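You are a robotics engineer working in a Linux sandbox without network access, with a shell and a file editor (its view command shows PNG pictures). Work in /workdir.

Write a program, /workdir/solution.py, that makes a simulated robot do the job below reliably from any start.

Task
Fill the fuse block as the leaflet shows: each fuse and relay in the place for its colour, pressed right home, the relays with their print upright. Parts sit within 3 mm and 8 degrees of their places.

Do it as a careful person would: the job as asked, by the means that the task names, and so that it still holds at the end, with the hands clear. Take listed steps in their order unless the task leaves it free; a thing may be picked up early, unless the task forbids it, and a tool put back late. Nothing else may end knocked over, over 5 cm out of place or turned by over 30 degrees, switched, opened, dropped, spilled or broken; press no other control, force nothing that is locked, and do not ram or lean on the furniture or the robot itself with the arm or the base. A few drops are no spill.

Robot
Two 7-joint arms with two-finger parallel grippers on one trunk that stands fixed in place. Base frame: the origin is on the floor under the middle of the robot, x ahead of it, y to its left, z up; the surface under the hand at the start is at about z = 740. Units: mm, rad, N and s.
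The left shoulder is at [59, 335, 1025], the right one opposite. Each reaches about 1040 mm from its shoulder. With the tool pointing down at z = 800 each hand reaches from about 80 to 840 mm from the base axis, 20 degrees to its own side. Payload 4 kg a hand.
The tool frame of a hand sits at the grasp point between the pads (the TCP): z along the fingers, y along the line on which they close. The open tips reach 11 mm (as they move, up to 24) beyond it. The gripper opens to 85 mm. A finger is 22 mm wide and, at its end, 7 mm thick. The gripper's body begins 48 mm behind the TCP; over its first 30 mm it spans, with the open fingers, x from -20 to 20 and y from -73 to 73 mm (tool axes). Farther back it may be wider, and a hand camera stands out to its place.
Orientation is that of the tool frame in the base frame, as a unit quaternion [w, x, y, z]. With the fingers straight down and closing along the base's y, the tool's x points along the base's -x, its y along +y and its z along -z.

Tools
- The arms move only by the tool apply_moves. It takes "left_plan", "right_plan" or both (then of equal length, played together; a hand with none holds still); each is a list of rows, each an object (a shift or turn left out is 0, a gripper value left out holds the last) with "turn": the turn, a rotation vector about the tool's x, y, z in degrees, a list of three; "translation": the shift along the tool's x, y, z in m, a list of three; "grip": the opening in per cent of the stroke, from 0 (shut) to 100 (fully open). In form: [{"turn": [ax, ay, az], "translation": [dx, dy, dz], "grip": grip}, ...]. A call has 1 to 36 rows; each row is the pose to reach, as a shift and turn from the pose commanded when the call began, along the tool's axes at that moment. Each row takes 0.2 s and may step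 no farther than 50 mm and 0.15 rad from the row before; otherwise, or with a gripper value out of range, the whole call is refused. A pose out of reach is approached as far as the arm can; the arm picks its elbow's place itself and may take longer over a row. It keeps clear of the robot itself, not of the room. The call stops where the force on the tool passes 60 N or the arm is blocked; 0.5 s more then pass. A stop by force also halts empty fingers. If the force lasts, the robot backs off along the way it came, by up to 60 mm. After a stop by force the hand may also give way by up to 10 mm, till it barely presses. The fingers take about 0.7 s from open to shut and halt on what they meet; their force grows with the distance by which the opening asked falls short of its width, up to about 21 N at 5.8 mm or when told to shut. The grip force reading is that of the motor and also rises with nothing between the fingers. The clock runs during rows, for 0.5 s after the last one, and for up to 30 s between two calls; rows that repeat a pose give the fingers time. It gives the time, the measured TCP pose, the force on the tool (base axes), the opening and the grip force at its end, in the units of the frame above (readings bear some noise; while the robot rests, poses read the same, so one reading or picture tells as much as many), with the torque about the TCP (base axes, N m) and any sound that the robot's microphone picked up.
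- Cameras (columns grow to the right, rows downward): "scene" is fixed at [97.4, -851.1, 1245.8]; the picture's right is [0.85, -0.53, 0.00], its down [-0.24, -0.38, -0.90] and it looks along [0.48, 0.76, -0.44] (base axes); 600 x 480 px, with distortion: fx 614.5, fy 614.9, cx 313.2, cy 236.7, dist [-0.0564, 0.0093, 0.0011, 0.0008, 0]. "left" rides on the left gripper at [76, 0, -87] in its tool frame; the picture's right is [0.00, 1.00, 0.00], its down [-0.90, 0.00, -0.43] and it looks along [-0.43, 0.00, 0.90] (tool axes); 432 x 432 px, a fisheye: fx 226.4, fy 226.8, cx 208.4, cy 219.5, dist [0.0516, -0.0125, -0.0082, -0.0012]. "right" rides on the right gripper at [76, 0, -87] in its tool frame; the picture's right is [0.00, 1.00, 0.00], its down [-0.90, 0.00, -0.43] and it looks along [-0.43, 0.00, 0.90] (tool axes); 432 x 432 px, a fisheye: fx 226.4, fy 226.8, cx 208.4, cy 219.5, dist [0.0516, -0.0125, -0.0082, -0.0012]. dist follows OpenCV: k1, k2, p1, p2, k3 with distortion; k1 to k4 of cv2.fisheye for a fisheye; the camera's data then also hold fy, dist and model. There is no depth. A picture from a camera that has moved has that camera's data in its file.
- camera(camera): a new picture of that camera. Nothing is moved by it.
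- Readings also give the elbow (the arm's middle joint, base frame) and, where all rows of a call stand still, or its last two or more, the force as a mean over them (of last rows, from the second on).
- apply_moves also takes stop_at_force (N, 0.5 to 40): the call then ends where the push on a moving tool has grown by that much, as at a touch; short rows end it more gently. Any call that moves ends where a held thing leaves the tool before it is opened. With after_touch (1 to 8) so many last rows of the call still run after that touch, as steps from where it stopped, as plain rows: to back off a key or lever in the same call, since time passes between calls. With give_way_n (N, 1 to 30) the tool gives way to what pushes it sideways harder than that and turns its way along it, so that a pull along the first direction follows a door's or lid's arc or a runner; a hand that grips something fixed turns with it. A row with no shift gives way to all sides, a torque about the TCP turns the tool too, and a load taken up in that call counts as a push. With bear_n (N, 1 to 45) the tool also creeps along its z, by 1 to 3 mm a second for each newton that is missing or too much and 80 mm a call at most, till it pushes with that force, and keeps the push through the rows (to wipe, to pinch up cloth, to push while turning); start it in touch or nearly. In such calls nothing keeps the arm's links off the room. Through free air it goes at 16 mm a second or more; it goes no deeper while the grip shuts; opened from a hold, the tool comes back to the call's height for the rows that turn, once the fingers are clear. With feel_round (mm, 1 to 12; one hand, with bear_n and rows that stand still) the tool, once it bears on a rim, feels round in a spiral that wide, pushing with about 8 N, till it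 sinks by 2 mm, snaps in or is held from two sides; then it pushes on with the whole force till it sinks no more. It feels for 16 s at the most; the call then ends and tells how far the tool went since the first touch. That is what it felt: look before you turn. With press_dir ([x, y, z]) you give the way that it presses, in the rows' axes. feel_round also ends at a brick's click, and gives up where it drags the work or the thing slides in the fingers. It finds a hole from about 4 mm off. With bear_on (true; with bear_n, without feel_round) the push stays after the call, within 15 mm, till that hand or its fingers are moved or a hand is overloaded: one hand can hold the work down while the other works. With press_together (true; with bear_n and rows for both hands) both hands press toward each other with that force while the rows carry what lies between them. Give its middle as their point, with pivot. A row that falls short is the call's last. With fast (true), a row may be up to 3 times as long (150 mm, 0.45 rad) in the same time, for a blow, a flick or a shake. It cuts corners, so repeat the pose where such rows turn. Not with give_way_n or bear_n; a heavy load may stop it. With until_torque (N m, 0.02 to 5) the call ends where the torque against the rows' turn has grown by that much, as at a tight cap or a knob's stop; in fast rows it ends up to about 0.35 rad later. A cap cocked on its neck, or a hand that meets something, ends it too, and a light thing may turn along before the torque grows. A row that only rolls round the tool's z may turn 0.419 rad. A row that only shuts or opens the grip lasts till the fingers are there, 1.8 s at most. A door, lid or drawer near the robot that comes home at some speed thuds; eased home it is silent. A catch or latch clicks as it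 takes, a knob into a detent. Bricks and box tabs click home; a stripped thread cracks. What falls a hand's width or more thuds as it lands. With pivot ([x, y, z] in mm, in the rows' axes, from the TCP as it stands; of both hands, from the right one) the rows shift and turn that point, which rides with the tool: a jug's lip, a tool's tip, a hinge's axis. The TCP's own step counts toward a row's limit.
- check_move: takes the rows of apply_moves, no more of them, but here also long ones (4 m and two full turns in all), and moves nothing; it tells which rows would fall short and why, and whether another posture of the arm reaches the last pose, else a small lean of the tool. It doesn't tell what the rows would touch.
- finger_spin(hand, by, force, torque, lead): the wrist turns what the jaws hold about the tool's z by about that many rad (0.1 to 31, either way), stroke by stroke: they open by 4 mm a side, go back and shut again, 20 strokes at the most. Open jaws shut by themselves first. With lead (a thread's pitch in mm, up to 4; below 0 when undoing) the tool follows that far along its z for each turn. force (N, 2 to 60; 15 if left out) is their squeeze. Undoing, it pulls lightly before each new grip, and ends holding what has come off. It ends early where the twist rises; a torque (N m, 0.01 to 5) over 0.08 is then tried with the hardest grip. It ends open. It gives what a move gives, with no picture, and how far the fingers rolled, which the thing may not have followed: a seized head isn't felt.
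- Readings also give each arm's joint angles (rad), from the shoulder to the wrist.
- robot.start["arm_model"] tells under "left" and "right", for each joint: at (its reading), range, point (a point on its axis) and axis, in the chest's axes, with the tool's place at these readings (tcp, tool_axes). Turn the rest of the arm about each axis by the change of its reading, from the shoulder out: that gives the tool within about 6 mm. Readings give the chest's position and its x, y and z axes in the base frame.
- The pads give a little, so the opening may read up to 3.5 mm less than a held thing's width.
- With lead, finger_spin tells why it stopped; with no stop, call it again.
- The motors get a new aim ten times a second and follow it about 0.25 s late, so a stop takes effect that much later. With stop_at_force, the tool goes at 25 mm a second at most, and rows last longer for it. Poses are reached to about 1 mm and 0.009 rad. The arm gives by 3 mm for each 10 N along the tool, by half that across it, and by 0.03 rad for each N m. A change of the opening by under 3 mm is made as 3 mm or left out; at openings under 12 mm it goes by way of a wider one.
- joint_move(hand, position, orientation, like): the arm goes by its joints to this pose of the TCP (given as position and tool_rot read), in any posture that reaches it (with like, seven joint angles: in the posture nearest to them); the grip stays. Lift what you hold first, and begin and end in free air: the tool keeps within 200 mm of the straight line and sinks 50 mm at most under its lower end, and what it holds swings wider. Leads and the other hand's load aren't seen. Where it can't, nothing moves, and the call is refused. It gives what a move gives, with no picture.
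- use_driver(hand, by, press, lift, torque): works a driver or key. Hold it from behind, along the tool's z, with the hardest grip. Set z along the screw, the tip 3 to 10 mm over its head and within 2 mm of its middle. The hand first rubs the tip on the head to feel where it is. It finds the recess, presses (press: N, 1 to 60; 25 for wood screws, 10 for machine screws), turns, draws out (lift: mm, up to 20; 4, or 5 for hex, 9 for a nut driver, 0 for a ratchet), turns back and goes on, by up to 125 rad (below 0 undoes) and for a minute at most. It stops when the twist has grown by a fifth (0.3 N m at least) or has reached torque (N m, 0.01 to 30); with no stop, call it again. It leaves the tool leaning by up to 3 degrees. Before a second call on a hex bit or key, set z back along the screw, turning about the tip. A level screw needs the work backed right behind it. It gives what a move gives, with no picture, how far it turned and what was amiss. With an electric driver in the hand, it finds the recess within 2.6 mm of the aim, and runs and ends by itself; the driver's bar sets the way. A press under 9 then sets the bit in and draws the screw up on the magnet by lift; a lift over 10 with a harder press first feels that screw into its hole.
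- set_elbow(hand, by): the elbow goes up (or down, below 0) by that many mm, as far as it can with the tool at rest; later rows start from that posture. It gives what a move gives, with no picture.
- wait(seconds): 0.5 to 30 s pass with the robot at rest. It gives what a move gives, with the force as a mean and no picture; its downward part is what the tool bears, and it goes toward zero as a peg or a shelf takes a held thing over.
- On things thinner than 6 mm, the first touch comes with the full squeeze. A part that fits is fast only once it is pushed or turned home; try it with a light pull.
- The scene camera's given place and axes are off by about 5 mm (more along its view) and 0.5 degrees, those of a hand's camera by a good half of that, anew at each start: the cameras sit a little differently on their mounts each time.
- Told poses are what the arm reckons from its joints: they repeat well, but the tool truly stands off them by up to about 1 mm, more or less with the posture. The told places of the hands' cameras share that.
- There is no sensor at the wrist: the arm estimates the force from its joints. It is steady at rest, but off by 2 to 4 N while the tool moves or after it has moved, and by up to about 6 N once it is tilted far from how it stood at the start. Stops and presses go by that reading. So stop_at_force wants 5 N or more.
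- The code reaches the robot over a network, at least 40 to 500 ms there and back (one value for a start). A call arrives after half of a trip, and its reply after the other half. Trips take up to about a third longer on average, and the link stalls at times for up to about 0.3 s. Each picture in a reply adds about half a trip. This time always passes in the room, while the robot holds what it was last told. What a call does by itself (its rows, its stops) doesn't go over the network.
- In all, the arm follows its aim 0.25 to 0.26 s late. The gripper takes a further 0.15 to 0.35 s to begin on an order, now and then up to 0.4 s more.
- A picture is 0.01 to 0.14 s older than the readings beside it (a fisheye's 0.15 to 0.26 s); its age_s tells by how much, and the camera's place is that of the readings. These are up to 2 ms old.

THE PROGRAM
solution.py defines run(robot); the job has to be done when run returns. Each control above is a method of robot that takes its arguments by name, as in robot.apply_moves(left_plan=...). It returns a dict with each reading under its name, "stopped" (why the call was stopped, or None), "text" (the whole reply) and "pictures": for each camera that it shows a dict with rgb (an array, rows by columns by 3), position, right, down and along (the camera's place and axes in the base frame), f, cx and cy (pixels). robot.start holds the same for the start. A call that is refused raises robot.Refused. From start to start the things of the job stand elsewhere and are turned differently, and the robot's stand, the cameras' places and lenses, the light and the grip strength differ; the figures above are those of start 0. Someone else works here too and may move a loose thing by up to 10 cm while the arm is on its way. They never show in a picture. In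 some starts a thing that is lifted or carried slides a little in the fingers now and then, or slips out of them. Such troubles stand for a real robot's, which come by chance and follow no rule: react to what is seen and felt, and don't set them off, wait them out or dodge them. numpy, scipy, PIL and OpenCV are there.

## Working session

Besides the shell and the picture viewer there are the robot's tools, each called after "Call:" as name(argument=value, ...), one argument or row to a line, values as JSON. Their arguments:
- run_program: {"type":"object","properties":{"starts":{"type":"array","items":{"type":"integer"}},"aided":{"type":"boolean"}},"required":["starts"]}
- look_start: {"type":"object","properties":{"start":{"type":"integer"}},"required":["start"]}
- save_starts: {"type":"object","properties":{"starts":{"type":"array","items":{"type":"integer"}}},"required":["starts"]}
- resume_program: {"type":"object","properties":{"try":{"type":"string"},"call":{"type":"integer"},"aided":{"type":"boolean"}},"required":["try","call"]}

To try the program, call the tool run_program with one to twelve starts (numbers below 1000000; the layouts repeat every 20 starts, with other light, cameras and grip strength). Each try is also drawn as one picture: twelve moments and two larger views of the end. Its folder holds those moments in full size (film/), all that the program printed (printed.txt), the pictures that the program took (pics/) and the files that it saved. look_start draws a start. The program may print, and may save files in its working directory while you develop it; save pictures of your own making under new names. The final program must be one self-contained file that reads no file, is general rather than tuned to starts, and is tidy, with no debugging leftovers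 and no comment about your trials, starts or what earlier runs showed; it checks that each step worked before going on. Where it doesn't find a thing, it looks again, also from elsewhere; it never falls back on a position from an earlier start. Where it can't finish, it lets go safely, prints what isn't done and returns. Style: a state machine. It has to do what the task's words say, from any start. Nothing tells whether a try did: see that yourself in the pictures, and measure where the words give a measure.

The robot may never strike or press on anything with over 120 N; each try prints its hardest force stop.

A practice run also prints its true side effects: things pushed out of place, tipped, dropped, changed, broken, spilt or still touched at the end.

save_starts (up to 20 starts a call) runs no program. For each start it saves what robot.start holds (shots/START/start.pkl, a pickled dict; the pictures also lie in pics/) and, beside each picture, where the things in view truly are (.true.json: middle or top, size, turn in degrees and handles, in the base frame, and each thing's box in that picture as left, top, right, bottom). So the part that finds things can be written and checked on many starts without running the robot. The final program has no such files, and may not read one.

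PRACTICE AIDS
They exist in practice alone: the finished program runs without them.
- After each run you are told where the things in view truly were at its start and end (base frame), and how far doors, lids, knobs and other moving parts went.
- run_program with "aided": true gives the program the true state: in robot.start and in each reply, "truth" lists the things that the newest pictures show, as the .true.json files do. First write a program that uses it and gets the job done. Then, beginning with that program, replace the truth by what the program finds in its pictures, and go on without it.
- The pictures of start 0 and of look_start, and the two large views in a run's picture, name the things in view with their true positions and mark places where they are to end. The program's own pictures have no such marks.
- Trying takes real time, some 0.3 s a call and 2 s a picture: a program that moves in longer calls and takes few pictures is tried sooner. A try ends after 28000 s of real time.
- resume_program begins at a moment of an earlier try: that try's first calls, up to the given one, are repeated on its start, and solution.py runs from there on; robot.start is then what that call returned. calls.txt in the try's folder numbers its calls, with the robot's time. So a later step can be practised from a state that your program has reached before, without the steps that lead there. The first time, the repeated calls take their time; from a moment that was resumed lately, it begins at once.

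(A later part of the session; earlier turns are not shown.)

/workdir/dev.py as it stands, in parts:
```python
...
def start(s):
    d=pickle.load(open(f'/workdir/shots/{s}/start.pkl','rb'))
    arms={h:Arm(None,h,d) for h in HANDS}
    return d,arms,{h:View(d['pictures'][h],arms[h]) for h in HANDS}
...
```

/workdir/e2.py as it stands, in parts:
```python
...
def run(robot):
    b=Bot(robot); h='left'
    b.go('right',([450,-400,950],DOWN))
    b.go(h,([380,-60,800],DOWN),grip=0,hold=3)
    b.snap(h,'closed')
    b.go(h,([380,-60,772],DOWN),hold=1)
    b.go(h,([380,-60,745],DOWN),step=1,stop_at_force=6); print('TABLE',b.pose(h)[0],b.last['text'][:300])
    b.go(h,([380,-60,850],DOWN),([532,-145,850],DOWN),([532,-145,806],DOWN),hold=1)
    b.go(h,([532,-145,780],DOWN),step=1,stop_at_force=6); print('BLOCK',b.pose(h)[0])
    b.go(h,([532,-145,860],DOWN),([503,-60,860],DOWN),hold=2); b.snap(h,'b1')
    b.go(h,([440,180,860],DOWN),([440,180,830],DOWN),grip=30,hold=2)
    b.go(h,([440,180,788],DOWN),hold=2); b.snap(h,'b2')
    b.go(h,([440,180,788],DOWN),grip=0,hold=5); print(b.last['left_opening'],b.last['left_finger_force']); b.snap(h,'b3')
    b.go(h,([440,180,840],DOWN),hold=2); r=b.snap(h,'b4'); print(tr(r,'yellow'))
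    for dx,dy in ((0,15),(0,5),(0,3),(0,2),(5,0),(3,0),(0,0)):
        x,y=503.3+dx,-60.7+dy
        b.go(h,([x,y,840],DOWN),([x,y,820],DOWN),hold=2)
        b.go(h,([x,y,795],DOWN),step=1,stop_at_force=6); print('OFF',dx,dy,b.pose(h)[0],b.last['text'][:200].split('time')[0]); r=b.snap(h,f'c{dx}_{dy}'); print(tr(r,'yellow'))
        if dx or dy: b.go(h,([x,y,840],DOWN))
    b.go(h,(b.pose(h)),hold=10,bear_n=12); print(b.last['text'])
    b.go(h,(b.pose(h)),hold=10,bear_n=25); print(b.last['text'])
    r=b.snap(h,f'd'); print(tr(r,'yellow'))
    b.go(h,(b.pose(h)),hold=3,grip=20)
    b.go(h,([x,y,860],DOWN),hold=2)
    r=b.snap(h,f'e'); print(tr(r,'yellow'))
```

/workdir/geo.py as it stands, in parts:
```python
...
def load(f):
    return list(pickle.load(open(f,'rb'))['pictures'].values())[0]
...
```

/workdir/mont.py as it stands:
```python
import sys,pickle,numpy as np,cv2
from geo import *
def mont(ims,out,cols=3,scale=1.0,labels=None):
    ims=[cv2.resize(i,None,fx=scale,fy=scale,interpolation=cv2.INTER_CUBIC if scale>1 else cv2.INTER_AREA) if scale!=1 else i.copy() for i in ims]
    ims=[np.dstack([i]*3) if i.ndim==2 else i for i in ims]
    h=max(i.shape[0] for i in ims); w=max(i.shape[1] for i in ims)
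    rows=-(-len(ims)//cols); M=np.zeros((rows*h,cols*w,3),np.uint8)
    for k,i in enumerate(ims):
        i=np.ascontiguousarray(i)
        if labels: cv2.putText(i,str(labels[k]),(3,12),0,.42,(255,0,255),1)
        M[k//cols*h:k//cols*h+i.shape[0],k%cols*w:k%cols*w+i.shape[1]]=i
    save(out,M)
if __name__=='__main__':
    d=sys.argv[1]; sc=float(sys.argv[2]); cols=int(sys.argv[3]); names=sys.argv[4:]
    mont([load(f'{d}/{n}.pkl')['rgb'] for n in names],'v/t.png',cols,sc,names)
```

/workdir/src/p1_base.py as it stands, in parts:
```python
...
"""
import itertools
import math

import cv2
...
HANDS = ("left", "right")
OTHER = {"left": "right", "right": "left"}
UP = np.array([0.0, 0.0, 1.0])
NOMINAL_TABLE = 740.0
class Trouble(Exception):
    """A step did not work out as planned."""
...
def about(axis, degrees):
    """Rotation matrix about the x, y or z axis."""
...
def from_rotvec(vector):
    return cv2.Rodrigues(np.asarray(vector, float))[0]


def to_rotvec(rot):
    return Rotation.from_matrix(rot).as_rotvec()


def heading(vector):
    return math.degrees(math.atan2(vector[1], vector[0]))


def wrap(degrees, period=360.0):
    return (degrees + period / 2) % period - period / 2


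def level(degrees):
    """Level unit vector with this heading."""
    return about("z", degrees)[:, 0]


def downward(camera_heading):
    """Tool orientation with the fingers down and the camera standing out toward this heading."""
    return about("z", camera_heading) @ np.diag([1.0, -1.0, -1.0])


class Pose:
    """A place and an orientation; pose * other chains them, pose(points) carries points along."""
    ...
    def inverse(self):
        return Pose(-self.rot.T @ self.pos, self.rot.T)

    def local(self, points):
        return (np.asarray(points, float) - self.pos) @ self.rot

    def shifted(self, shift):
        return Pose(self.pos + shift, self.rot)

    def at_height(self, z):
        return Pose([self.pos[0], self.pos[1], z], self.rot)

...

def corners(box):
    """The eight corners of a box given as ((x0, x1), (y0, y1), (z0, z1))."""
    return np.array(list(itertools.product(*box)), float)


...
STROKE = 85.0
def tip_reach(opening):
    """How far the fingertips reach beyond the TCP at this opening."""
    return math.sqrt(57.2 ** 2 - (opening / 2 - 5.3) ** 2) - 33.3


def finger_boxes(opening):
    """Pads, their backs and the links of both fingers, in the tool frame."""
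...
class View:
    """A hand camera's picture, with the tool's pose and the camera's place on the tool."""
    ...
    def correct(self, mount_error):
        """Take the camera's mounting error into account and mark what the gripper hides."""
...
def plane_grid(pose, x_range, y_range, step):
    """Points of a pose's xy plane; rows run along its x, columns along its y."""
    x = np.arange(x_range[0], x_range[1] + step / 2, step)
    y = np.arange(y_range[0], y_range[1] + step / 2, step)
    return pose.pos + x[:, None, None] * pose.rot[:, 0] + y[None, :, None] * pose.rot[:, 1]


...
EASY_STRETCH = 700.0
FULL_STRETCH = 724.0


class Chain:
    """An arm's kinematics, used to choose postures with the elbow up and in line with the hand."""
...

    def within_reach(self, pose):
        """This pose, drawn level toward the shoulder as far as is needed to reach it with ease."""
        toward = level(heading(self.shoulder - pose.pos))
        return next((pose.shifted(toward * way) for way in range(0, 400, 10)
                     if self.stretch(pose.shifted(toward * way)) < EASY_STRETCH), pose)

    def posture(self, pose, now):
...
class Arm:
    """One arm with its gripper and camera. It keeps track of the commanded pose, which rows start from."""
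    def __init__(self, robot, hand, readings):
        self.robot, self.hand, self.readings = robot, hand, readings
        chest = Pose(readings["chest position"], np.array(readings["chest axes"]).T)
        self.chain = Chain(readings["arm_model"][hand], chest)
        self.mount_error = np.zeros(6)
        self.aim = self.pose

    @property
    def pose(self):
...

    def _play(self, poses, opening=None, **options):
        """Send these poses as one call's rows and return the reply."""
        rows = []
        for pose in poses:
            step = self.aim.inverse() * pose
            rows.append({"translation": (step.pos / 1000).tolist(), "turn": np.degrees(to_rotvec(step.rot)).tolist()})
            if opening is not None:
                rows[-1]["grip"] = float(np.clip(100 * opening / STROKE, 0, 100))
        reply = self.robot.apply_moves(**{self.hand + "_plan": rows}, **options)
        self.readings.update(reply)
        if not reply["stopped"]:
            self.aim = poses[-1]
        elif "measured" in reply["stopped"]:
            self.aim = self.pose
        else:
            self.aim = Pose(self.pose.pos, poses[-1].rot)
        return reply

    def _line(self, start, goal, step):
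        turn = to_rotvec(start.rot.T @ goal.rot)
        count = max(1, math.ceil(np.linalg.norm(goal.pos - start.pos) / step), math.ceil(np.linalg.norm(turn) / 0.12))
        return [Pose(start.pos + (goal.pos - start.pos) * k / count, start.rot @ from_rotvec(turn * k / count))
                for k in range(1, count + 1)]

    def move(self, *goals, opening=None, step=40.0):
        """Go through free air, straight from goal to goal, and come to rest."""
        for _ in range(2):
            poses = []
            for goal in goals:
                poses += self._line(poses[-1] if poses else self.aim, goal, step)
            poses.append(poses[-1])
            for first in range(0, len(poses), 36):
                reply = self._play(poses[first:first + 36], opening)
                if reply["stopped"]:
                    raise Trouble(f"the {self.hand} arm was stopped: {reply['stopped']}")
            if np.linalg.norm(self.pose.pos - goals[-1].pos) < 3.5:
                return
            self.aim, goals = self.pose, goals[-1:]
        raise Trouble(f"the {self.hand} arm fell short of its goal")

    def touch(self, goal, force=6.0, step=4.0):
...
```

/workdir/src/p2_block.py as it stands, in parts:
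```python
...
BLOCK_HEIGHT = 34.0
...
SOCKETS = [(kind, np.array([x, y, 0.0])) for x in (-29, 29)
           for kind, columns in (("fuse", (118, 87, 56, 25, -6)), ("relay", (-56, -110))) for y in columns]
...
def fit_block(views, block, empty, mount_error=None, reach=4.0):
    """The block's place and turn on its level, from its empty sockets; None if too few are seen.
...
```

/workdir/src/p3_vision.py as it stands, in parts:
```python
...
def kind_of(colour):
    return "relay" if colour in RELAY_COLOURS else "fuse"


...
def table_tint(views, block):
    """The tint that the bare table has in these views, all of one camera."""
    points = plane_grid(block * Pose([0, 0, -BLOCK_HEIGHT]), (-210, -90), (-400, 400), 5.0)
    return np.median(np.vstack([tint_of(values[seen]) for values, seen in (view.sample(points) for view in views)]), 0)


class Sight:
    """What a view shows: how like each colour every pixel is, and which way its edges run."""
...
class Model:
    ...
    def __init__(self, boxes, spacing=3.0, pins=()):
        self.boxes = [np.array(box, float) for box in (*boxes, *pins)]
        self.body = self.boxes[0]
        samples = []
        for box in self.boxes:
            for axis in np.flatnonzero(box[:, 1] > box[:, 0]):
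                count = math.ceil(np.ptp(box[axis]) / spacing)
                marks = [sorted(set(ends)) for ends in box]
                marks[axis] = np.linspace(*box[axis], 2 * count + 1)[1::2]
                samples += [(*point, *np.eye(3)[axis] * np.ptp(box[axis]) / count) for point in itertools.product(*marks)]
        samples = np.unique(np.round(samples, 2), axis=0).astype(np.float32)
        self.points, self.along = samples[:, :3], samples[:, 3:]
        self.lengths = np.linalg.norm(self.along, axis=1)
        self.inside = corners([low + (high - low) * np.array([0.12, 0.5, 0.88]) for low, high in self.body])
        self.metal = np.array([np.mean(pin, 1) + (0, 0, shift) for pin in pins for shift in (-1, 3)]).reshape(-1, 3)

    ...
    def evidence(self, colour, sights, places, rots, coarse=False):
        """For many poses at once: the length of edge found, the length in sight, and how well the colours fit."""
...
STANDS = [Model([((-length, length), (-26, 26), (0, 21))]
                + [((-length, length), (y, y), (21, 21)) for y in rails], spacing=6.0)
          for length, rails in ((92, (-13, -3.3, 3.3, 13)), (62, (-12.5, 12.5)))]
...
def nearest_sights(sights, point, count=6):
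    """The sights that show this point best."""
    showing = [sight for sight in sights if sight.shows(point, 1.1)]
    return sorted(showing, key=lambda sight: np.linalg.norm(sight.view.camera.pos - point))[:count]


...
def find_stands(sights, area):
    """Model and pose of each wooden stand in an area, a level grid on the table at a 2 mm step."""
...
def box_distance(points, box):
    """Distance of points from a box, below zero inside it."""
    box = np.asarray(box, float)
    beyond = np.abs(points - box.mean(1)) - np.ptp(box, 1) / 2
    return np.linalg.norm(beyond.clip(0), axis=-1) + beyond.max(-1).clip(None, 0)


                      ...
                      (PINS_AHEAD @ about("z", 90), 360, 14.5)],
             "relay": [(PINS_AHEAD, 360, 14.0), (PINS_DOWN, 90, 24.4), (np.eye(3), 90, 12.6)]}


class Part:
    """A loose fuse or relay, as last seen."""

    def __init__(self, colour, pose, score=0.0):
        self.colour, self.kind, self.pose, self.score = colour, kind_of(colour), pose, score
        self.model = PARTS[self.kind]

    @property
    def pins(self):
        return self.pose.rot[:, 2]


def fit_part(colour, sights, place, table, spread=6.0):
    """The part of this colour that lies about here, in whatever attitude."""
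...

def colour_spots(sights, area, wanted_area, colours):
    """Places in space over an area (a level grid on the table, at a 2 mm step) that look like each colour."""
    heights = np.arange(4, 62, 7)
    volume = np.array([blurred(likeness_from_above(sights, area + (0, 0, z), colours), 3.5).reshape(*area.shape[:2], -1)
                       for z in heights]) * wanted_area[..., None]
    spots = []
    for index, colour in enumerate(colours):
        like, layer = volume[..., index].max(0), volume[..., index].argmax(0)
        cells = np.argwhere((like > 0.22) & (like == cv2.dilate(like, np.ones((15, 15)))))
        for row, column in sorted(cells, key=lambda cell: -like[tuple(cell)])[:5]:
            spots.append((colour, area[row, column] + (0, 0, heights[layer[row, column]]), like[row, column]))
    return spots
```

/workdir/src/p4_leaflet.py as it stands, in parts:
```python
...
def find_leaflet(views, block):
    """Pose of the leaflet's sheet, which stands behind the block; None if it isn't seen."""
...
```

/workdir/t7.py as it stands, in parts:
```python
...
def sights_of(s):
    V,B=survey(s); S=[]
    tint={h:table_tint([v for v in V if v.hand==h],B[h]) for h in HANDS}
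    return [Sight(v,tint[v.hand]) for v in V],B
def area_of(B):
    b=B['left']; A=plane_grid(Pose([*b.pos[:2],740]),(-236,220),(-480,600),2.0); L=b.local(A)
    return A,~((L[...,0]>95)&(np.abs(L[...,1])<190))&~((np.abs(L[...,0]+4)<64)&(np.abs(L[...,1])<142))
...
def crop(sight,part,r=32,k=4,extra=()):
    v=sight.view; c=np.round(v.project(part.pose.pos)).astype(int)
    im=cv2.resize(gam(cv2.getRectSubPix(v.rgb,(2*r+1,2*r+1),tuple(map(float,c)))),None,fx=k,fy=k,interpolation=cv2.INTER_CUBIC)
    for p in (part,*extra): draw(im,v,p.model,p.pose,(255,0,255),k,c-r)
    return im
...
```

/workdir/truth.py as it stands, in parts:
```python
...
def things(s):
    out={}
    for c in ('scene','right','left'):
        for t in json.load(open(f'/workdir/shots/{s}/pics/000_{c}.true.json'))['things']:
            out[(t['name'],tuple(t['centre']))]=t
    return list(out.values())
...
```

```bash
cd /workdir && python3 - <<'E'
s=open('src/p1_base.py').read()
s=s.replace("import itertools\nimport math\n","import functools\nimport itertools\nimport math\nfrom typing import NamedTuple\n")
old=s[s.index("    def _play(self"):]
new='''    def _play(self, poses, opening=None, **options):
        """Send these poses as one call's rows and return the reply."""
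        rows = []
        for pose in poses:
            step = self.aim.inverse() * pose
            rows.append({"translation": (step.pos / 1000).tolist(), "turn": np.degrees(to_rotvec(step.rot)).tolist()})
            if opening is not None:
                rows[-1]["grip"] = float(np.clip(100 * opening / STROKE, 0, 100))
        try:
            reply = self.robot.apply_moves(**{self.hand + "_plan": rows}, **options)
        except self.robot.Refused as refusal:
            raise Trouble(f"a move of the {self.hand} arm was refused: {refusal}") from refusal
        self.readings.update(reply)
        if not reply["stopped"]:
            self.aim = poses[-1]
        elif "measured" in reply["stopped"] or turn_between(self.pose, poses[-1]) > 2:
            self.aim = self.pose
        else:
            self.aim = Pose(self.pose.pos, poses[-1].rot)
        return reply

    @staticmethod
    def _line(start, goal, step):
        turn = to_rotvec(start.rot.T @ goal.rot)
        count = math.ceil(max(np.linalg.norm(goal.pos - start.pos) / step, np.linalg.norm(turn) / 0.12) - 0.01)
        return [Pose(start.pos + (goal.pos - start.pos) * k / count, start.rot @ from_rotvec(turn * k / count))
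                for k in range(1, count + 1)]

    def move(self, *goals, opening=None, step=40.0):
        """Go through free air, straight from goal to goal, and come to rest."""
        for _ in range(2):
            poses = [pose for start, goal in zip((self.aim, *goals), goals) for pose in self._line(start, goal, step)]
            poses.append(goals[-1])
            for first in range(0, len(poses), 36):
                reply = self._play(poses[first:first + 36], opening)
                if reply["stopped"]:
                    raise Trouble(f"the {self.hand} arm was stopped: {reply['stopped']}")
            miss = np.linalg.norm(self.pose.pos - goals[-1].pos)
            if miss > 2:
                self.aim = self.pose
            if miss < 4:
                return
            goals = goals[-1:]
        raise Trouble(f"the {self.hand} arm fell short of its goal")

    def rise(self, by):
        self.move(self.aim.shifted(UP * by), step=25)

    def touch(self, goal, force=8.0):
        """Go straight toward the goal till the force has grown by so much; tell whether it did."""
        poses = self._line(self.aim, goal, 4.0)
        return any(self._play(poses[first:first + 36], stop_at_force=force)["stopped"]
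                   for first in range(0, len(poses), 36))

    def bear(self, force, toward=None, **options):
        """Push along the fingers with this force, standing still or sliding toward a pose; return the reply."""
        poses = self._line(self.aim, toward, 8.0) if toward else []
        return self._play(poses + 3 * [toward or self.aim], bear_n=force, **options)

    def grip(self, opening):
        """Drive the fingers to this opening and return the one that they reach."""
        self._play([self.aim], opening)
        return self.opening

    def posture(self, goal):
        like = self.chain.posture(goal, self.angles)
        if like is None:
            raise Trouble(f"the {self.hand} arm has no posture for {np.round(goal.pos)}")
        return like

    def go(self, goal, opening=None):
        """Go to a pose by way of the free air over the things on the table and in front of the leaflet.

        A shift is made in straight lines; a turn or a change of posture is made by the joints.
        """
        turning = (turn_between(self.aim, goal) > 20
                   or np.abs(self.posture(goal) - self.angles)[[2, 4, 6]].max() > 1.3)
        height = self.table + (TURNING_HEIGHT if turning else CARRYING_HEIGHT)

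        def way_out(pose):
            raised = pose.at_height(max(pose.pos[2], height))
            drawn_back = raised.shifted([min(0, self.front - pose.pos[0]), 0, 0])
            return [self.chain.within_reach(raised, FULL_STRETCH), self.chain.within_reach(drawn_back, FULL_STRETCH)]

        leaving, coming = way_out(self.aim), way_out(goal)[::-1]
        if turning:
            if np.linalg.norm(leaving[-1].pos - self.aim.pos) > 8:
                self.move(*leaving)
            self.travel(coming[0])
            leaving = []
        elif np.linalg.norm(goal.pos - self.aim.pos) < 20:
            leaving = coming = []
        if np.linalg.norm(self.aim.pos - goal.pos) > 0.5 or (opening is not None and abs(opening - self.opening) > 3):
            self.move(*leaving, *coming, goal, opening=opening)

    def travel(self, goal):
        """Go by the joints to a pose in free air, into the posture that keeps the elbow in line."""
        like = self.posture(goal)
        x, y, z, w = Rotation.from_matrix(goal.rot).as_quat()
        try:
            reply = self.robot.joint_move(hand=self.hand, position=goal.pos.tolist(),
                                          orientation=[float(w), float(x), float(y), float(z)], like=like.tolist())
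        except self.robot.Refused as refusal:
            raise Trouble(f"the {self.hand} arm can't travel to {np.round(goal.pos)}: {refusal}") from refusal
        self.readings.update(reply)
        self.aim = self.pose if reply["stopped"] else goal
        if reply["stopped"]:
            raise Trouble(f"the {self.hand} arm was stopped: {reply['stopped']}")

    def look(self):
        return View(self.robot.camera(camera=self.hand)["pictures"][self.hand], self)
'''
s=s.replace(old,new)
s=s.replace('''        self.mount_error = np.zeros(6)
        self.aim = self.pose
''','''        self.mount_error = np.zeros(6)
        self.table, self.front = NOMINAL_TABLE, math.inf
        self.aim = self.pose
''')
s=s.replace('''    def within_reach(self, pose):
        """This pose, drawn level toward the shoulder as far as is needed to reach it with ease."""
        toward = level(heading(self.shoulder - pose.pos))
        return next((pose.shifted(toward * way) for way in range(0, 400, 10)
                     if self.stretch(pose.shifted(toward * way)) < EASY_STRETCH), pose)
''','''    def within_reach(self, pose, stretch=EASY_STRETCH):
        """This pose, drawn level toward the shoulder as far as is needed to reach it."""
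        toward = level(heading(self.shoulder - pose.pos))
        return next((pose.shifted(toward * way) for way in range(0, 400, 5)
                     if self.stretch(pose.shifted(toward * way)) < stretch), pose)
''')
s=s.replace('''FULL_STRETCH = 724.0
''','''FULL_STRETCH = 724.0
CARRYING_HEIGHT = 120.0
TURNING_HEIGHT = 160.0
''')
s=s.replace('''def corners(box):''','''def turn_between(pose, other):
    return math.degrees(np.linalg.norm(to_rotvec(pose.rot.T @ other.rot)))


def corners(box):''')
open('src/p1_base.py','w').write(s)

s=open('src/p3_vision.py').read()
s=s.replace('''def colour_spots(''','''def find_parts(sights, area, wanted_area, counts, table):
    """The loose parts in an area, of each colour no more than its count."""
    found = []
    for colour, place, _ in sorted(colour_spots(sights, area, wanted_area, list(counts)), key=lambda spot: -spot[2]):
        seeing = nearest_sights(sights, place)
        sure = [part for part in found if part.score > SURE_SCORE]
        if (len(seeing) >= 2 and sum(part.colour == colour for part in sure) < counts[colour]
                and all(box_distance(part.pose.local(place), part.model.body) > 3 for part in sure)):
            found.append(fit_part(colour, seeing, place, table))
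    parts = []
    for part in sorted(found, key=lambda part: -part.score):
        if (part.score > LEAST_SCORE and sum(other.colour == part.colour for other in parts) < counts[part.colour]
                and all(np.linalg.norm(other.pose.pos - part.pose.pos) > 9 for other in parts)):
            parts.append(part)
    return parts


def colour_spots(''')
s=s.replace('''class Part:
''','''LEAST_SCORE = 0.85
SURE_SCORE = 1.25


class Part:
''')
s=s.replace("(np.eye(3), 90, 12.6)]}\n\n\nLEAST","(np.eye(3), 90, 12.6)]}\nLEAST")
open('src/p3_vision.py','w').write(s)
E
cat > src/p5_plan.py <<'E'


# ------------------------------------------------------------------ grasps

BLOCK_BOXES = [((-64, 56), (-140, 140), (-34, 0)), ((-70, 62), (-144, 144), (-34, -29)),
               ((-16, 8), (-167, 167), (-34, -30)), ((-9, 1), (-162, 162), (-34, -26)),
               ((56, 98), (81, 102), (-34, -7))]
SHEET_BOX = ((0, 310), (-214, 214), (-60, 4))
HAND_BOXES = [((-20, 20), (-45, 45), (-78, -48)), ((-46, 46), (-46, 46), (-330, -78)), ((45, 108), (-28, 28), (-128, -62))]
# What a grasp leads to, and what that costs: a part held by its head goes into its socket, one held by its sides is
# passed to the other hand, and any other is shifted to a free place first.
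USES = {"insert": 0.0, "pass": 1.0, "shift": 6.0, "drag": 12.0}
HEAD_DEPTH = 4.2


class Grasp(NamedTuple):
    cost: float
    use: str
    hand: str
    tool: Pose
    opening: float
    toward: Pose | None = None


def surface_points(box, spacing):
    points = corners([np.linspace(low, high, math.ceil((high - low) / spacing) + 1) for low, high in box])
    return points[box_distance(points, box) > -0.01]


@functools.cache
def hand_points(opening):
    """Points on the hand's surface in the tool frame, closest together on the fingertips."""
    boxes = finger_boxes(opening) + HAND_BOXES
    fine, coarse = (np.vstack([surface_points(box, spacing) for box in some])
                    for some, spacing in ((boxes[:8], 4.0), (boxes, 20.0)))
    return np.vstack([fine[fine[:, 2] > tip_reach(opening) - 9.5], coarse])


def clearance(points, solids):
    """Least distance of each set of points from the solids, each given as a pose and a box."""
    least = np.full(points.shape[:-2], 50.0)
    low, high = points.reshape(-1, *points.shape[-2:]).min(0), points.reshape(-1, *points.shape[-2:]).max(0)
    for pose, box in solids:
        near = box_distance(pose.local((low + high) / 2), box) < 50 + np.linalg.norm(high - low, axis=1) / 2
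        if near.any():
            least = np.minimum(least, box_distance(pose.local(points[..., near, :]), box).min(-1))
    return least


def solids_of(parts):
    return [(part.pose, box) for part in parts for box in (part.model.body, part.model.pin_box)]


def ways_to_hold(part):
    """The tool's orientations for taking a part from above, with the part's axes that it closes and comes along."""
    along = int(np.argmax(np.abs(part.pose.rot[2])))
    down = -part.pose.rot[:, along] * np.sign(part.pose.rot[2, along])
    closing = {0: [1], 1: [0], 2: [1] if part.kind == "fuse" else [0, 1]}[along]
    for across, sign in itertools.product(closing, (1, -1)):
        ahead = np.cross(sign * part.pose.rot[:, across], down)
        aligned = np.array([ahead, np.cross(down, ahead), down]).T
        yield downward(heading(ahead)) if -down[2] > math.cos(math.radians(8)) else aligned, across, along


def fit_fingers(part, rot, across, along, solids, table):
    """Cost, pose and opening of the best grasp with this orientation that has room; None if none has."""
    width, half_height = np.ptp(part.model.body[across]), part.model.body[along, 1]
    deepest = min(HEAD_DEPTH, half_height - 1.2)
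    toward_pins = round(part.pins @ rot[:, 0])
    best = None
    for gap in (12, 7):
        options = np.array([(ahead, aside, depth) for ahead in np.arange(-6, 7, 3.0) * (0.5 + 0.5 * abs(toward_pins)) + 3 * toward_pins
                            for aside in (0, gap / 2 - 3, 3 - gap / 2) for depth in deepest - np.array([0, 1.5, 3])])
        places = part.pose.pos + (options - (0, 0, tip_reach(width))) @ rot.T
        room = clearance(places[:, None] + hand_points(width + gap) @ rot.T, solids)
        lowest = places[:, 2] + (hand_points(width) @ rot.T)[:, 2].min() - table
        costs = (0.35 * (5 - room).clip(0) + 0.1 * (12 - gap) + 0.5 * (deepest - options[:, 2])
                 + 0.08 * np.abs(options[:, 0] - 6 * toward_pins) + 0.1 * np.abs(options[:, 1]))
        costs[(room < 1.2) | (lowest < 0.8)] = math.inf
        if costs.min() < (best[0] if best else math.inf):
            best = (float(costs.min()), Pose(places[costs.argmin()], rot), width + gap)
    return best


def plan_grasps(part, arms, inserting, solids, table):
    """The grasps of a part that have room and are in reach; inserting names the hands that reach its socket."""
    for rot, across, along in ways_to_hold(part):
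        fitted = fit_fingers(part, rot, across, along, solids, table)
        for hand, arm in arms.items() if fitted else ():
            cost, tool, opening = fitted
            stretch = arm.chain.stretch(tool.shifted(UP * 45))
            use = "shift"
            if part.pins @ rot[:, 2] > 0.9 and hand in inserting:
                use = "insert"
            elif part.pins @ rot[:, 0] > 0.9 and OTHER[hand] in inserting and (across == 0 or part.kind == "relay"):
                use = "pass"
            if stretch < FULL_STRETCH:
                awkward = stretch / 2000 + 0.05 * max(0, stretch - EASY_STRETCH) + abs(heading(rot[:, 0])) / 900
                yield Grasp(USES[use] + cost + awkward, use, hand, tool, opening)


def plan_drag(part, arms, fixed, loose, allowed, table):
    """How to slide a part under the shut fingers to a place where it can be grasped; None if there is no way.

    It may brush past fixed things, and at a cost push other loose parts along.
    """
    solids = fixed + loose
    shape = part.pose(np.vstack([surface_points(box, 4.0) for box in (part.model.body, part.model.pin_box)]))
    top = part.pose.pos[2] + np.ptp(part.model.body, 1) @ np.abs(part.pose.rot[2]) / 2
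    tools = [Pose(part.pose.at_height(top + tip_reach(0)).pos + off * level(way), downward(wrap(turn + heading(part.pins))))
             for turn in range(0, 360, 90) for off, way in [(0, 0)] + [(4, way) for way in range(0, 360, 90)]]
    rooms = clearance(np.array([tool(hand_points(0)) for tool in tools]), solids)
    tool = min(zip(tools, rooms), key=lambda pair: -min(pair[1], 6) + 0.2 * np.linalg.norm((pair[0].pos - part.pose.pos)[:2])
               + abs(heading(pair[0].rot[:, 0])) / 400)[0]
    hand = min(arms, key=lambda hand: arms[hand].chain.stretch(tool))
    guide = heading(min(fixed, key=lambda solid: clearance(shape, [solid]))[0].rot[:, 0])
    drags = []
    for way in (level(guide + turn) for turn in range(0, 360, 30)):
        shifts = np.arange(0, 161, 8)[:, None] * way
        brush, push = (np.minimum(clearance(shape + shifts[:, None], some), 0) for some in (fixed, loose))
        blocked = (brush < brush[0] - 1.5) | (clearance(tool(hand_points(0)) + shifts[:, None], fixed) < 0.5)
        for index in range(2, int(np.argmax([*blocked, True]))):
            moved = Part(part.colour, part.pose.shifted(shifts[index]))
            end = tool.shifted(shifts[index])
            if not allowed(moved.pose.pos) or arms[hand].chain.stretch(end.shifted(UP * 45)) > FULL_STRETCH:
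                break
            held = [Pose(moved.pose.pos - rot[:, 2] * tip_reach(30), rot)(hand_points(np.ptp(part.model.body[across]) + 12))
                    for rot, across, _ in ways_to_hold(moved)]
            if clearance(np.array(held), solids).min() > 6 and brush[index] == 0:
                cost = USES["drag"] + index / 10 - brush[:index].min() + 3 * (push[:index].min() < push[0] - 1)
                drags.append(Grasp(cost, "drag", hand, tool, 0.0, end))
                break
    return min(drags, key=lambda drag: drag.cost, default=None)
E
python3 - <<'E'
s=open('/workdir/src/p3_vision.py').read()
s=s.replace('''        self.body = self.boxes[0]
''','''        self.body = self.boxes[0]
        self.pin_box = np.array([np.min(pins, (0, 2)), np.max(pins, (0, 2))]).T if pins else None
''')
open('/workdir/src/p3_vision.py','w').write(s)
E
cat > t10.py <<'E'
from dev import *
from t7 import sights_of,area_of,trueparts
for s in map(int,sys.argv[1:]):
    S,B=sights_of(s); V=[x.view for x in S]; S=S[6:20]+S[22:]; A,W=area_of(B); t1=time.time()
    st=find_stands(S,A); t2=time.time()
    P=find_parts(S,A,W,{c:2 for c in COLOURS},740); t3=time.time()
    sh=find_leaflet(V[:8],B['right'])
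    T=[t for t in things(s) if t['name'].split()[1] in('fuse','relay')]
    bad=[(p.colour,p.pose.pos,p.score) for p in P if min(np.linalg.norm(p.pose.pos-t['centre']) for t in T if t['name'].startswith(p.colour))>10]
    print(s,len(st),len(P),round(t3-t2),'min score',round(min(p.score for p in P),2),bad,flush=True)
    pickle.dump(([(p.colour,p.pose.pos,p.pose.rot,p.score) for p in P],[(STANDS.index(m),p.pos,p.rot) for m,p in st],(sh.pos,sh.rot)),open(f'v/world{s}.pkl','wb'))
E
export OMP_NUM_THREADS=1 OPENBLAS_NUM_THREADS=1; python3 t10.py $(seq 0 9) > v/a.txt 2>&1 & python3 t10.py $(seq 10 19) > v/b.txt 2>&1; wait; cat v/a.txt v/b.txt
```

```text
Still running in the background as job /tmp/bash_jobs.1000/5795260b8d0f (pid 2907).
```

```bash
cd /workdir && cat > src/p6_job.py.txt <<'E'


# ------------------------------------------------------------------ the job

SIDE = {"left": 1, "right": -1}
# Places in the block's frame.
MEETING = np.array([-140.0, 0.0, 76.0])
WORK_AREA = ((-236, 230), (-490, 610))
SEAT_HEIGHT = {"fuse": 10.2, "relay": 12.6}
PIN_LENGTH = 12.5
PUSH = 25.0
MOST_TROUBLES = 25


class Job:
    """The state machine. Each state is a method that does one step, checks it and returns the next state."""

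    def __init__(self, robot):
        self.readings = dict(robot.start)
        self.arms = {hand: Arm(robot, hand, self.readings) for hand in HANDS}
        self.block = self.sheet = None
        self.blocks, self.tints = {}, {}
        self.todo, self.filled = [], {}
        self.parts, self.stands = [], []
        self.socket = self.part = self.grasp = None
        self.holder = self.held = None
        self.troubles = self.setbacks = self.searches = 0
        self.last_place = None

    def run(self):
        state = self.find_block
        while state:
            try:
                state = state()
            except Trouble as trouble:
                print(f"{state.__name__}: {trouble}")
                self.troubles += 1
                if state == self.finish:
                    break
                state = self.recover if self.troubles < MOST_TROUBLES else self.finish

    # ---- what is known

    @property
    def table(self):
        return self.block.pos[2] - BLOCK_HEIGHT

    def over_block(self, x, y, z, camera_heading=0):
        return self.block * Pose([x, y, z], downward(camera_heading))

    def seat(self, socket, hand=None):
        """Pose of a part that is home in this socket, as that hand reckons it."""
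        kind, middle = SOCKETS[socket]
        return self.blocks.get(hand, self.block) * Pose(middle + UP * SEAT_HEIGHT[kind], PINS_DOWN)

    def inserting(self, socket):
        """The hands that reach this socket with ease, or else the nearer one."""
        tool = Pose(self.seat(socket).pos + UP * 45, downward(0))
        stretch = {hand: arm.chain.stretch(tool) for hand, arm in self.arms.items()}
        return [hand for hand in HANDS if stretch[hand] <= max(EASY_STRETCH + 8, min(stretch.values()))]

    def fixed_solids(self):
        seated = [Part(colour, self.seat(socket)) for socket, colour in self.filled.items()]
        return ([(self.block, box) for box in BLOCK_BOXES] + [(self.sheet, SHEET_BOX)]
                + [(pose, model.body) for model, pose in self.stands] + solids_of(seated))

    def loose_solids(self):
        return solids_of(part for part in self.parts if part is not self.part)

    def best_grasp(self):
        """The cheapest way to get on with the part in work; None if there is none."""
        fixed, loose = self.fixed_solids(), self.loose_solids()
        grasps = plan_grasps(self.part, self.arms, self.inserting(self.socket), fixed + loose, self.table)
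        return min(grasps, key=lambda grasp: grasp.cost, default=None) or plan_drag(
            self.part, self.arms, fixed, loose, lambda place: self.block.local(place)[0] > WORK_AREA[0][0] + 35, self.table)

    # ---- common moves

    def park(self, hand):
        arm = self.arms[hand]
        spot = self.over_block(-130, 390 * SIDE[hand], 125)
        if self.block.local(arm.aim.pos)[1] * SIDE[hand] < 300 or arm.aim.pos[2] < self.table + CARRYING_HEIGHT - 5:
            arm.go(Pose(spot.pos, arm.aim.rot) if arm.aim.rot[2, 2] < -0.9 else spot)

    def working(self, hand):
        """This hand's arm, once the other one is out of its way."""
        self.park(OTHER[hand])
        return self.arms[hand]

    def view_from(self, arm, pose, opening=STROKE):
        arm.go(arm.chain.within_reach(pose, FULL_STRETCH), opening)
        return arm.look()

    def sight(self, view):
        return Sight(view, self.tints[view.hand])

    def look_over(self, hand, x_range, y_range):
        """Sights that cover a part of the table, given in the block's frame."""
        arm, sights = self.working(hand), []
        x_range = np.clip(np.add(x_range, (35, -150)), -200, 60)
        xs, ys = (np.linspace(low, high, math.ceil(abs(high - low) / 140) + 1)
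                  for low, high in (x_range, np.add(y_range, (60, -60))[::SIDE[hand]]))
        for index, y in enumerate(ys):
            for x in xs[::(-1) ** index]:
                sights.append(self.sight(self.view_from(arm, self.over_block(x, y, 100 - 15 * (self.searches % 2)))))
        return sights

    def take_stock(self, sights, x_range, y_range, with_stands):
        """Replace what is known of a part of the table by what these sights show."""
        area = plane_grid(self.block * Pose([0, 0, -BLOCK_HEIGHT]), x_range, y_range, 2.0)
        if with_stands:
            self.stands = find_stands(sights, area)
        wanted = box_distance(self.sheet.local(area), SHEET_BOX) > 0
        for socket in self.filled:
            wanted &= box_distance(self.seat(socket).local(area) * (1, 1, 0), PARTS[SOCKETS[socket][0]].body) > 4
        colours = [colour for _, colour in self.todo]
        found = find_parts(sights, area, wanted, {colour: colours.count(colour) for colour in colours}, self.table)
        found = [part for part in found if all(np.linalg.norm(part.pose.pos - self.seat(n).pos) > 8 for n in self.filled)]
        self.parts = found + [
            part for part in self.parts
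            if box_distance(self.block.local(part.pose.pos), (x_range, y_range, (-99, 99))) > -10
            and all(np.linalg.norm(part.pose.pos - other.pose.pos) > 9 for other in found)]

    def take(self, arm, pose):
        """Shut the fingers on the part, which is at this pose, and check that they hold it."""
        held = arm.pose.inverse() * pose
        across = int(np.argmax(np.abs(held.rot[1])))
        width = np.ptp(self.part.model.body[across])
        if not -3.5 < arm.grip(0) - width < 3.5:
            raise Trouble(f"the fingers shut to {arm.opening} mm on a {self.part.colour} {self.part.kind}")
        square = Rotation.align_vectors([0, np.sign(held.rot[1, across]), 0], held.rot[:, across])[0].as_matrix()
        return Pose(held.pos * (1, 0, 1), square @ held.rot)

    def check_held(self, *others):
        """Find anew how the part sits in the fingers, by the holder's own camera and any other views."""
        arm = self.holder
        if arm.opening < 4:
            raise Trouble(f"the {self.part.colour} {self.part.kind} has slipped out of the fingers")
        sights = [self.sight(view) for view in (arm.look(), *others)]
        self.held = fit_held(self.part, arm, self.held, sights)

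    def let_go(self):
        arm, self.holder = self.holder, None
        arm.grip(arm.opening + 9)

    # ---- states

    def find_block(self):
        arm = self.arms["right"]
        self.block = find_block([View(self.readings["pictures"][hand], self.arms[hand]) for hand in HANDS], NOMINAL_TABLE)
        for x, y in ((430, -100), (430, 60), (430, -300), (320, -100)):
            if self.block:
                break
            self.block = find_block([self.view_from(arm, Pose([x, y, NOMINAL_TABLE + 220], downward(0)))], NOMINAL_TABLE)
        if not self.block:
            raise Trouble("the block wasn't found")
        for each in self.arms.values():
            each.front = self.block.pos[0] + 60
        views = [self.view_from(arm, self.over_block(-60, -30, 140))]
        rough = find_block(views, NOMINAL_TABLE)
        block = rough and fit_block(views, rough, range(len(SOCKETS)), reach=6)
        if not block:
            raise Trouble("the block's sockets weren't found")
        self.block = block
        arm.go(self.over_block(0, -83, 50), opening=0)
        if not arm.touch(self.over_block(0, -83, 5), 6):
            raise Trouble("the block's top wasn't felt")
        self.block = block.at_height(arm.pose.pos[2] - tip_reach(0))
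        for each in self.arms.values():
            each.table = self.table
        arm.rise(40)
        return self.calibrate

    def calibrate(self):
        """Measure a hand camera's mounting, and the block's place as that arm reckons it."""
        hand = "left" if self.sheet else "right"
        arm, side = self.working(hand), SIDE[hand]
        poses = [(-60, 60 * side, 70, 0), (-60, -10 * side, 130, 0),
                 (0, 100 * side, 140, -90 * side), (0, 130 * side, 80, -90 * side), (-10, 30 * side, 75, -90 * side)]
        views = [self.view_from(arm, self.over_block(*pose)) for pose in poses]
        block = self.block
        for reach in (12, 3):
            fitted = fit_block(views, block, range(len(SOCKETS)), arm.mount_error, reach)
            if not fitted:
                raise Trouble(f"the {hand} camera shows too few sockets")
            block, arm.mount_error = fitted
            for view in views:
                view.correct(arm.mount_error)
        self.block = self.blocks[hand] = block
        self.tints[hand] = table_tint(views, block)
        return self.survey if self.sheet else functools.wraps(self.read_leaflet)(lambda: self.read_leaflet(views))

    def read_leaflet(self, views):
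        arm = self.arms["right"]
        sheet = find_leaflet(views, self.block)
        middle = self.block.local(sheet.pos)[1] if sheet else 0.0
        views = list(views)
        for x, ys in ((90, (60, -70, -200)), (70, (-260, -130, 0, 130))):
            tilted = about("y", -35) @ downward(90)
            views += [self.view_from(arm, self.block * Pose([x, middle + y, 150], tilted)) for y in ys]
            sheet = find_leaflet(views[2:], self.block)
            self.todo = sheet and read_leaflet(views[5:], sheet)
            if self.todo:
                self.sheet = sheet
                print("to fill:", ", ".join(f"{colour} {socket}" for socket, colour in self.todo))
                return self.calibrate
        raise Trouble("the leaflet couldn't be read")

    def survey(self):
        """Look over the whole table for the stands and the loose parts."""
        x_range, (low, high) = WORK_AREA
        sights = self.look_over("left", x_range, (30, high - 60)) + self.look_over("right", x_range, (low, 20))
        self.take_stock(sights, *WORK_AREA, with_stands=True)
        return self.choose

    def search(self):
        """Look around the place where the part in work was last seen or held."""
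        middle = self.block.local(self.last_place)
        ranges = [np.clip(middle[axis] + np.array([-140, 140]), *WORK_AREA[axis]) for axis in (0, 1)]
        hand = min(HANDS, key=lambda hand: self.arms[hand].chain.stretch(Pose(self.last_place, downward(0))))
        self.take_stock(self.look_over(hand, *ranges), *ranges, with_stands=False)
        return self.choose

    def choose(self):
        """Take the leaflet's next step: its socket that is harder to reach, and the handiest part for that."""
        if not self.todo:
            return self.check_all
        colour = self.todo[0][1]
        self.socket = min((n for n, wanted in self.todo if wanted == colour), key=lambda n: len(self.inserting(n)))
        options = []
        for self.part in [part for part in self.parts if part.colour == colour]:
            grasp = self.best_grasp()
            if grasp:
                options.append((grasp, self.part))
        if options:
            self.grasp, self.part = min(options, key=lambda option: option[0].cost)
            return self.approach
        print(f"no {colour} {kind_of(colour)} is known that can be taken")
        self.searches += 1
        return self.survey if self.searches <= 3 else self.finish

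    def approach(self):
        """Look at the part from close by, to see that it is still there and exactly how it lies."""
        grasp = self.grasp
        arm = self.working(grasp.hand)
        self.last_place = self.part.pose.pos
        above = grasp.tool.shifted(UP * 50)
        solids = self.fixed_solids() + self.loose_solids()
        aside = [above.shifted(UP * 8 + 55 * level(heading(above.rot[:, 0]) + turn)) for turn in (180, 135, -135, 90, -90)]
        first = next((pose for pose in aside if clearance(pose(hand_points(grasp.opening)), solids) > 6
                      and arm.chain.stretch(pose) < FULL_STRETCH), above.shifted(UP * 40))
        sights = [self.sight(self.view_from(arm, first, grasp.opening))]
        arm.move(above)
        sights.append(self.sight(arm.look()))
        part = confirm_part(self.part, sights, self.table)
        if not part:
            raise Trouble(f"the {self.part.colour} {self.part.kind} isn't where it was")
        self.parts[self.parts.index(self.part)] = self.part = part
        self.grasp = self.best_grasp()
        if not self.grasp:
            raise Trouble(f"there is no room to take the {part.colour} {part.kind}")
        if self.grasp.hand != grasp.hand or np.linalg.norm(self.grasp.tool.pos - grasp.tool.pos) > 25:
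            return self.approach
        return self.drag if self.grasp.use == "drag" else self.pick

    def pick(self):
        grasp, arm = self.grasp, self.arms[self.grasp.hand]
        start = grasp.tool.shifted(-45 * grasp.tool.rot[:, 2])
        arm.move(start, opening=grasp.opening) if turn_between(arm.aim, start) < 20 else arm.go(start, grasp.opening)
        if arm.touch(grasp.tool) and np.linalg.norm(arm.pose.pos - grasp.tool.pos) > 2.5:
            raise Trouble("the fingers met something on their way down")
        self.held, self.holder = self.take(arm, self.part.pose), arm
        self.parts.remove(self.part)
        arm.move(start, step=20)
        if grasp.use == "insert":
            return self.show if self.part.kind == "relay" else self.insert
        return self.hand_over if grasp.use == "pass" else self.lay_down

    def drag(self):
        """Slide the part out of a tight place under the shut fingers."""
        drag, arm = self.grasp, self.arms[self.grasp.hand]
        start = drag.tool.shifted(UP * 35)
        arm.move(start, opening=0) if turn_between(arm.aim, start) < 20 else arm.go(start, 0)
        arm.touch(drag.tool.shifted(-UP * 6), 6)
        if arm.pose.pos[2] > drag.tool.pos[2] + 4:
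            raise Trouble("the fingers met something on their way down")
        arm.bear(7, arm.aim.shifted(drag.toward.pos - drag.tool.pos))
        arm.rise(55)
        self.part.pose = self.part.pose.shifted(drag.toward.pos - drag.tool.pos)
        return self.choose

    def lay_down(self):
        """Lay the part on a free place in front of the block, where both hands reach it."""
        arm = self.working(self.holder.hand)
        solids = self.fixed_solids() + self.loose_solids()
        axial = abs(self.held.rot[2, 2]) > 0.8
        flat = (self.part.kind == "relay" and self.held.rot[2, 2] > -0.8) or abs(self.held.rot[2, 1]) > 0.8
        rot = downward(180 * (self.held.rot[0, 2] < -0.8))
        if not flat:
            rot = rot @ (about("x", 30) if self.part.kind == "fuse" else about("y", -55))
        shape = (Pose(rot=rot) * self.held)(np.vstack([corners(box) for box in self.part.model.boxes]))
        lowest = min(shape[:, 2].min(), (hand_points(round(arm.opening) + 9) @ rot.T)[:, 2].min())
        spots = plane_grid(self.block, (-170, -100), (-160, 160), 10.0).reshape(-1, 3) * (1, 1, 0) + UP * self.table
        rooms = clearance(spots[:, None] + UP * 4, solids)
        stretch = np.array([max(each.chain.stretch(Pose(spot + UP * 60, downward(0))) for each in self.arms.values())
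                            for spot in spots])
        spot = spots[np.argmax(rooms - 0.5 * (stretch - 660).clip(0) - 0.05 * np.linalg.norm(spots - self.block(MEETING), axis=1))]
        tool = Pose(spot - (rot @ self.held.pos) * (1, 1, 0) - UP * lowest, rot)
        arm.go(tool.shifted(UP * 25))
        arm.touch(tool.shifted(UP * 0.5), 6)
        self.part.pose, self.last_place = arm.pose * self.held, spot
        self.let_go()
        arm.rise(50)
        if not flat or axial:
            return self.search
        self.parts.append(self.part)
        return self.choose

    def meeting_poses(self, taker):
        """The tool's orientations at the meeting place: of the hand that holds the head, and of the other."""
        along = -SIDE[taker] * self.block.rot[:, 1]
        ahead = self.block.rot[:, 0]
        return np.array([ahead, np.cross(along, ahead), along]).T, downward(heading(along))

    def hand_over(self):
        """The other hand takes the part by its head."""
        giver, taker = self.holder, self.arms[OTHER[self.holder.hand]]
        level_rot, giver_rot = self.meeting_poses(taker.hand)
        meeting = self.block(MEETING)
        width = np.ptp(self.part.model.body[1])
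        taker.go(Pose(meeting - 190 * level_rot[:, 2], level_rot), opening=width + 14)
        giver.go(Pose(meeting - giver_rot @ self.held.pos, giver_rot))
        self.last_place = meeting
        taker.move(Pose(meeting - 75 * level_rot[:, 2], level_rot))
        self.check_held(taker.look())
        pose = giver.pose * self.held
        if pose.rot[:, 2] @ level_rot[:, 2] < math.cos(math.radians(18)):
            return self.lay_down
        rot = Rotation.align_vectors(pose.rot[:, 2], level_rot[:, 2])[0].as_matrix() @ level_rot
        tool = Pose(pose.pos + rot[:, 2] * (HEAD_DEPTH - tip_reach(width)), rot)
        for aside in (0, 2.5, -2.5):
            goal = tool.shifted(aside * rot[:, 0])
            taker.move(goal.shifted(-26 * rot[:, 2]))
            if not taker.touch(goal, 7) or np.linalg.norm(taker.pose.pos - goal.pos) < 2:
                break
        else:
            raise Trouble("the hands didn't meet")
        held = self.take(taker, pose)
        self.let_go()
        self.holder, self.held = taker, held
        giver.rise(35)
        return self.inspect

    def show(self):
        """Hold the part out level, under the other hand's camera."""
        holder, viewer = self.holder, self.working(OTHER[self.holder.hand]) if False else self.arms[OTHER[self.holder.hand]]
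        level_rot, viewer_rot = self.meeting_poses(holder.hand)
        self.last_place = self.block(MEETING)
        self.park(viewer.hand)
        holder.go(Pose(self.last_place - level_rot @ self.held.pos, level_rot))
        viewer.go(Pose(self.last_place + UP * 60, viewer_rot), opening=45)
        return self.inspect

    def inspect(self):
        """See how the part sits in the fingers that hold its head, and which way round a relay is."""
        viewer = self.arms[OTHER[self.holder.hand]]
        views = [viewer.look()]
        viewer.move(viewer.aim.shifted(40 * viewer.aim.rot[:, 0] - 25 * UP))
        views.append(viewer.look())
        self.check_held(*views)
        return self.insert

    def insert(self):
        arm, kind = self.working(self.holder.hand), self.part.kind
        seat = self.seat(self.socket, arm.hand)
        if kind == "fuse" and self.held.rot[0, 0] < 0:
            self.held = self.held * Pose(rot=about("z", 180))
        self.last_place = seat.pos
        arm.go((seat * self.held.inverse()).shifted(UP * (PIN_LENGTH + 30)))
        self.check_held()
        home = seat * self.held.inverse()
        arm.move(home.shifted(UP * (PIN_LENGTH + 3)), step=15)
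        reply = arm.bear(PUSH, feel_round=4)
        if arm.pose.pos[2] > home.pos[2] + 7:
            arm.rise(45)
            raise Trouble(f"the {self.part.colour} {kind} didn't go into its socket")
        snapped = "snap" in reply.get("heard", "")
        self.let_go()
        arm.rise(55)
        self.todo.remove((self.socket, self.part.colour))
        self.filled[self.socket] = self.part.colour
        self.setbacks = 0
        arm.look()
        return self.choose if snapped else self.press

    def press(self):
        """Press the part right home with the shut fingers."""
        arm = self.working(self.inserting(self.socket)[0])
        kind = SOCKETS[self.socket][0]
        top = self.seat(self.socket, arm.hand).pos + UP * PARTS[kind].body[2, 1]
        tool = Pose(top + UP * tip_reach(0), self.block.rot @ downward(0))
        arm.go(tool.shifted(UP * 25), opening=0)
        arm.touch(tool.shifted(-UP * 3), 6)
        arm.bear(PUSH + 7)
        proud = arm.pose.pos[2] - tool.pos[2]
        arm.rise(60)
        print("pressed", round(proud, 1))
        return self.choose

    def check_all(self):
        return self.finish

    def recover(self):
        """Free the hands, then look again."""
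        if not self.sheet or len(self.blocks) < 2:
            return self.finish
        self.setbacks += 1
        if self.holder and self.holder.opening < 4:
            self.last_place, self.holder = self.holder.pose.pos * (1, 1, 0) + UP * self.table, None
        for arm in self.arms.values():
            if arm is not self.holder and arm.pose.pos[2] < self.table + CARRYING_HEIGHT + 5:
                if 4 < arm.opening and arm.readings[arm.hand + "_finger_force"] > 10:
                    arm.grip(arm.opening + 9)
                arm.aim = arm.pose
                arm.move(arm.aim.shifted(-55 * arm.aim.rot[:, 2]), step=20)
        if self.holder:
            return self.lay_down
        return self.survey if self.setbacks % 3 == 0 or self.last_place is None else self.search

    def finish(self):
        for hand in HANDS:
            self.park(hand)
        print("not done:", self.todo)


def run(robot):
    Job(robot).run()
E
cat v/a.txt v/b.txt
```

```text
0 4 14 56 min score 1.15 []
1 4 14 49 min score 1.18 []
2 4 14 58 min score 1.09 []
3 4 14 49 min score 1.19 []
4 4 14 59 min score 1.3 []
5 4 14 44 min score 1.4 []
6 4 14 51 min score 1.4 []
7 4 14 68 min score 1.0 [('grey', array([ 339.76, -397.72,  770.38]), 1.1050259348786626)]
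8 4 14 41 min score 1.01 []
10 4 14 50 min score 1.13 []
11 4 14 54 min score 0.99 []
12 4 14 48 min score 1.44 []
13 4 14 51 min score 1.38 []
14 4 14 63 min score 1.13 []
15 4 14 48 min score 1.39 []
16 4 14 52 min score 1.12 []
17 4 14 58 min score 1.01 []
18 4 14 48 min score 1.02 []
```

```bash
cd /workdir && tail -1 v/a.txt; tail -1 v/b.txt; cat > t11.py <<'E'
from t7 import *
ims=[];lab=[]
for s in (7,11,17):
    S,B=sights_of(s); S=S[6:20]+S[22:]
    P=[Part(c,Pose(p,r),sc) for c,p,r,sc in pickle.load(open(f'v/world{s}.pkl','rb'))[0]]
    if s==7:
        for t in things(7):
            if t['name']=='grey relay': P.append(fit_part('grey',nearest_sights(S,np.array(t['centre'])),np.array(t['centre']),740))
    for p in P:
        if p.score<1.2:
            ns=nearest_sights(S,p.pose.pos); ev=p.model.evidence(p.colour,ns,p.pose.pos[None],p.pose.rot[None])[:,0]
            txt=f'{s}{p.colour} s{p.score:.2f} e{ev[0]/ev[1]:.2f} p{ev[2]:.2f} n{len(ns)}'; print(txt,p.pose.pos,ev)
            for k in (0,1): ims.append(crop(ns[k],p)); lab.append(txt)
mont(ims,'v/t.png',6,1,lab)
E
python3 t11.py
```

```text
9 4 14 47 min score 1.2 []
19 4 14 44 min score 1.11 []
7grey s1.11 e0.49 p0.91 n2 [ 339.76 -397.72  770.38] [ 90.59 184.84   0.91   0.  ]
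7red s1.00 e0.49 p0.71 n6 [590.38 366.68 771.68] [ 82.56 166.97   0.71  -0.17]
11green s0.99 e0.58 p0.74 n5 [540.23 242.45 772.2 ] [101.26 175.61   0.74  -0.2 ]
17green s1.01 e0.61 p0.54 n6 [596.36 222.31 771.42] [102.89 168.67   0.54  -0.13]
```

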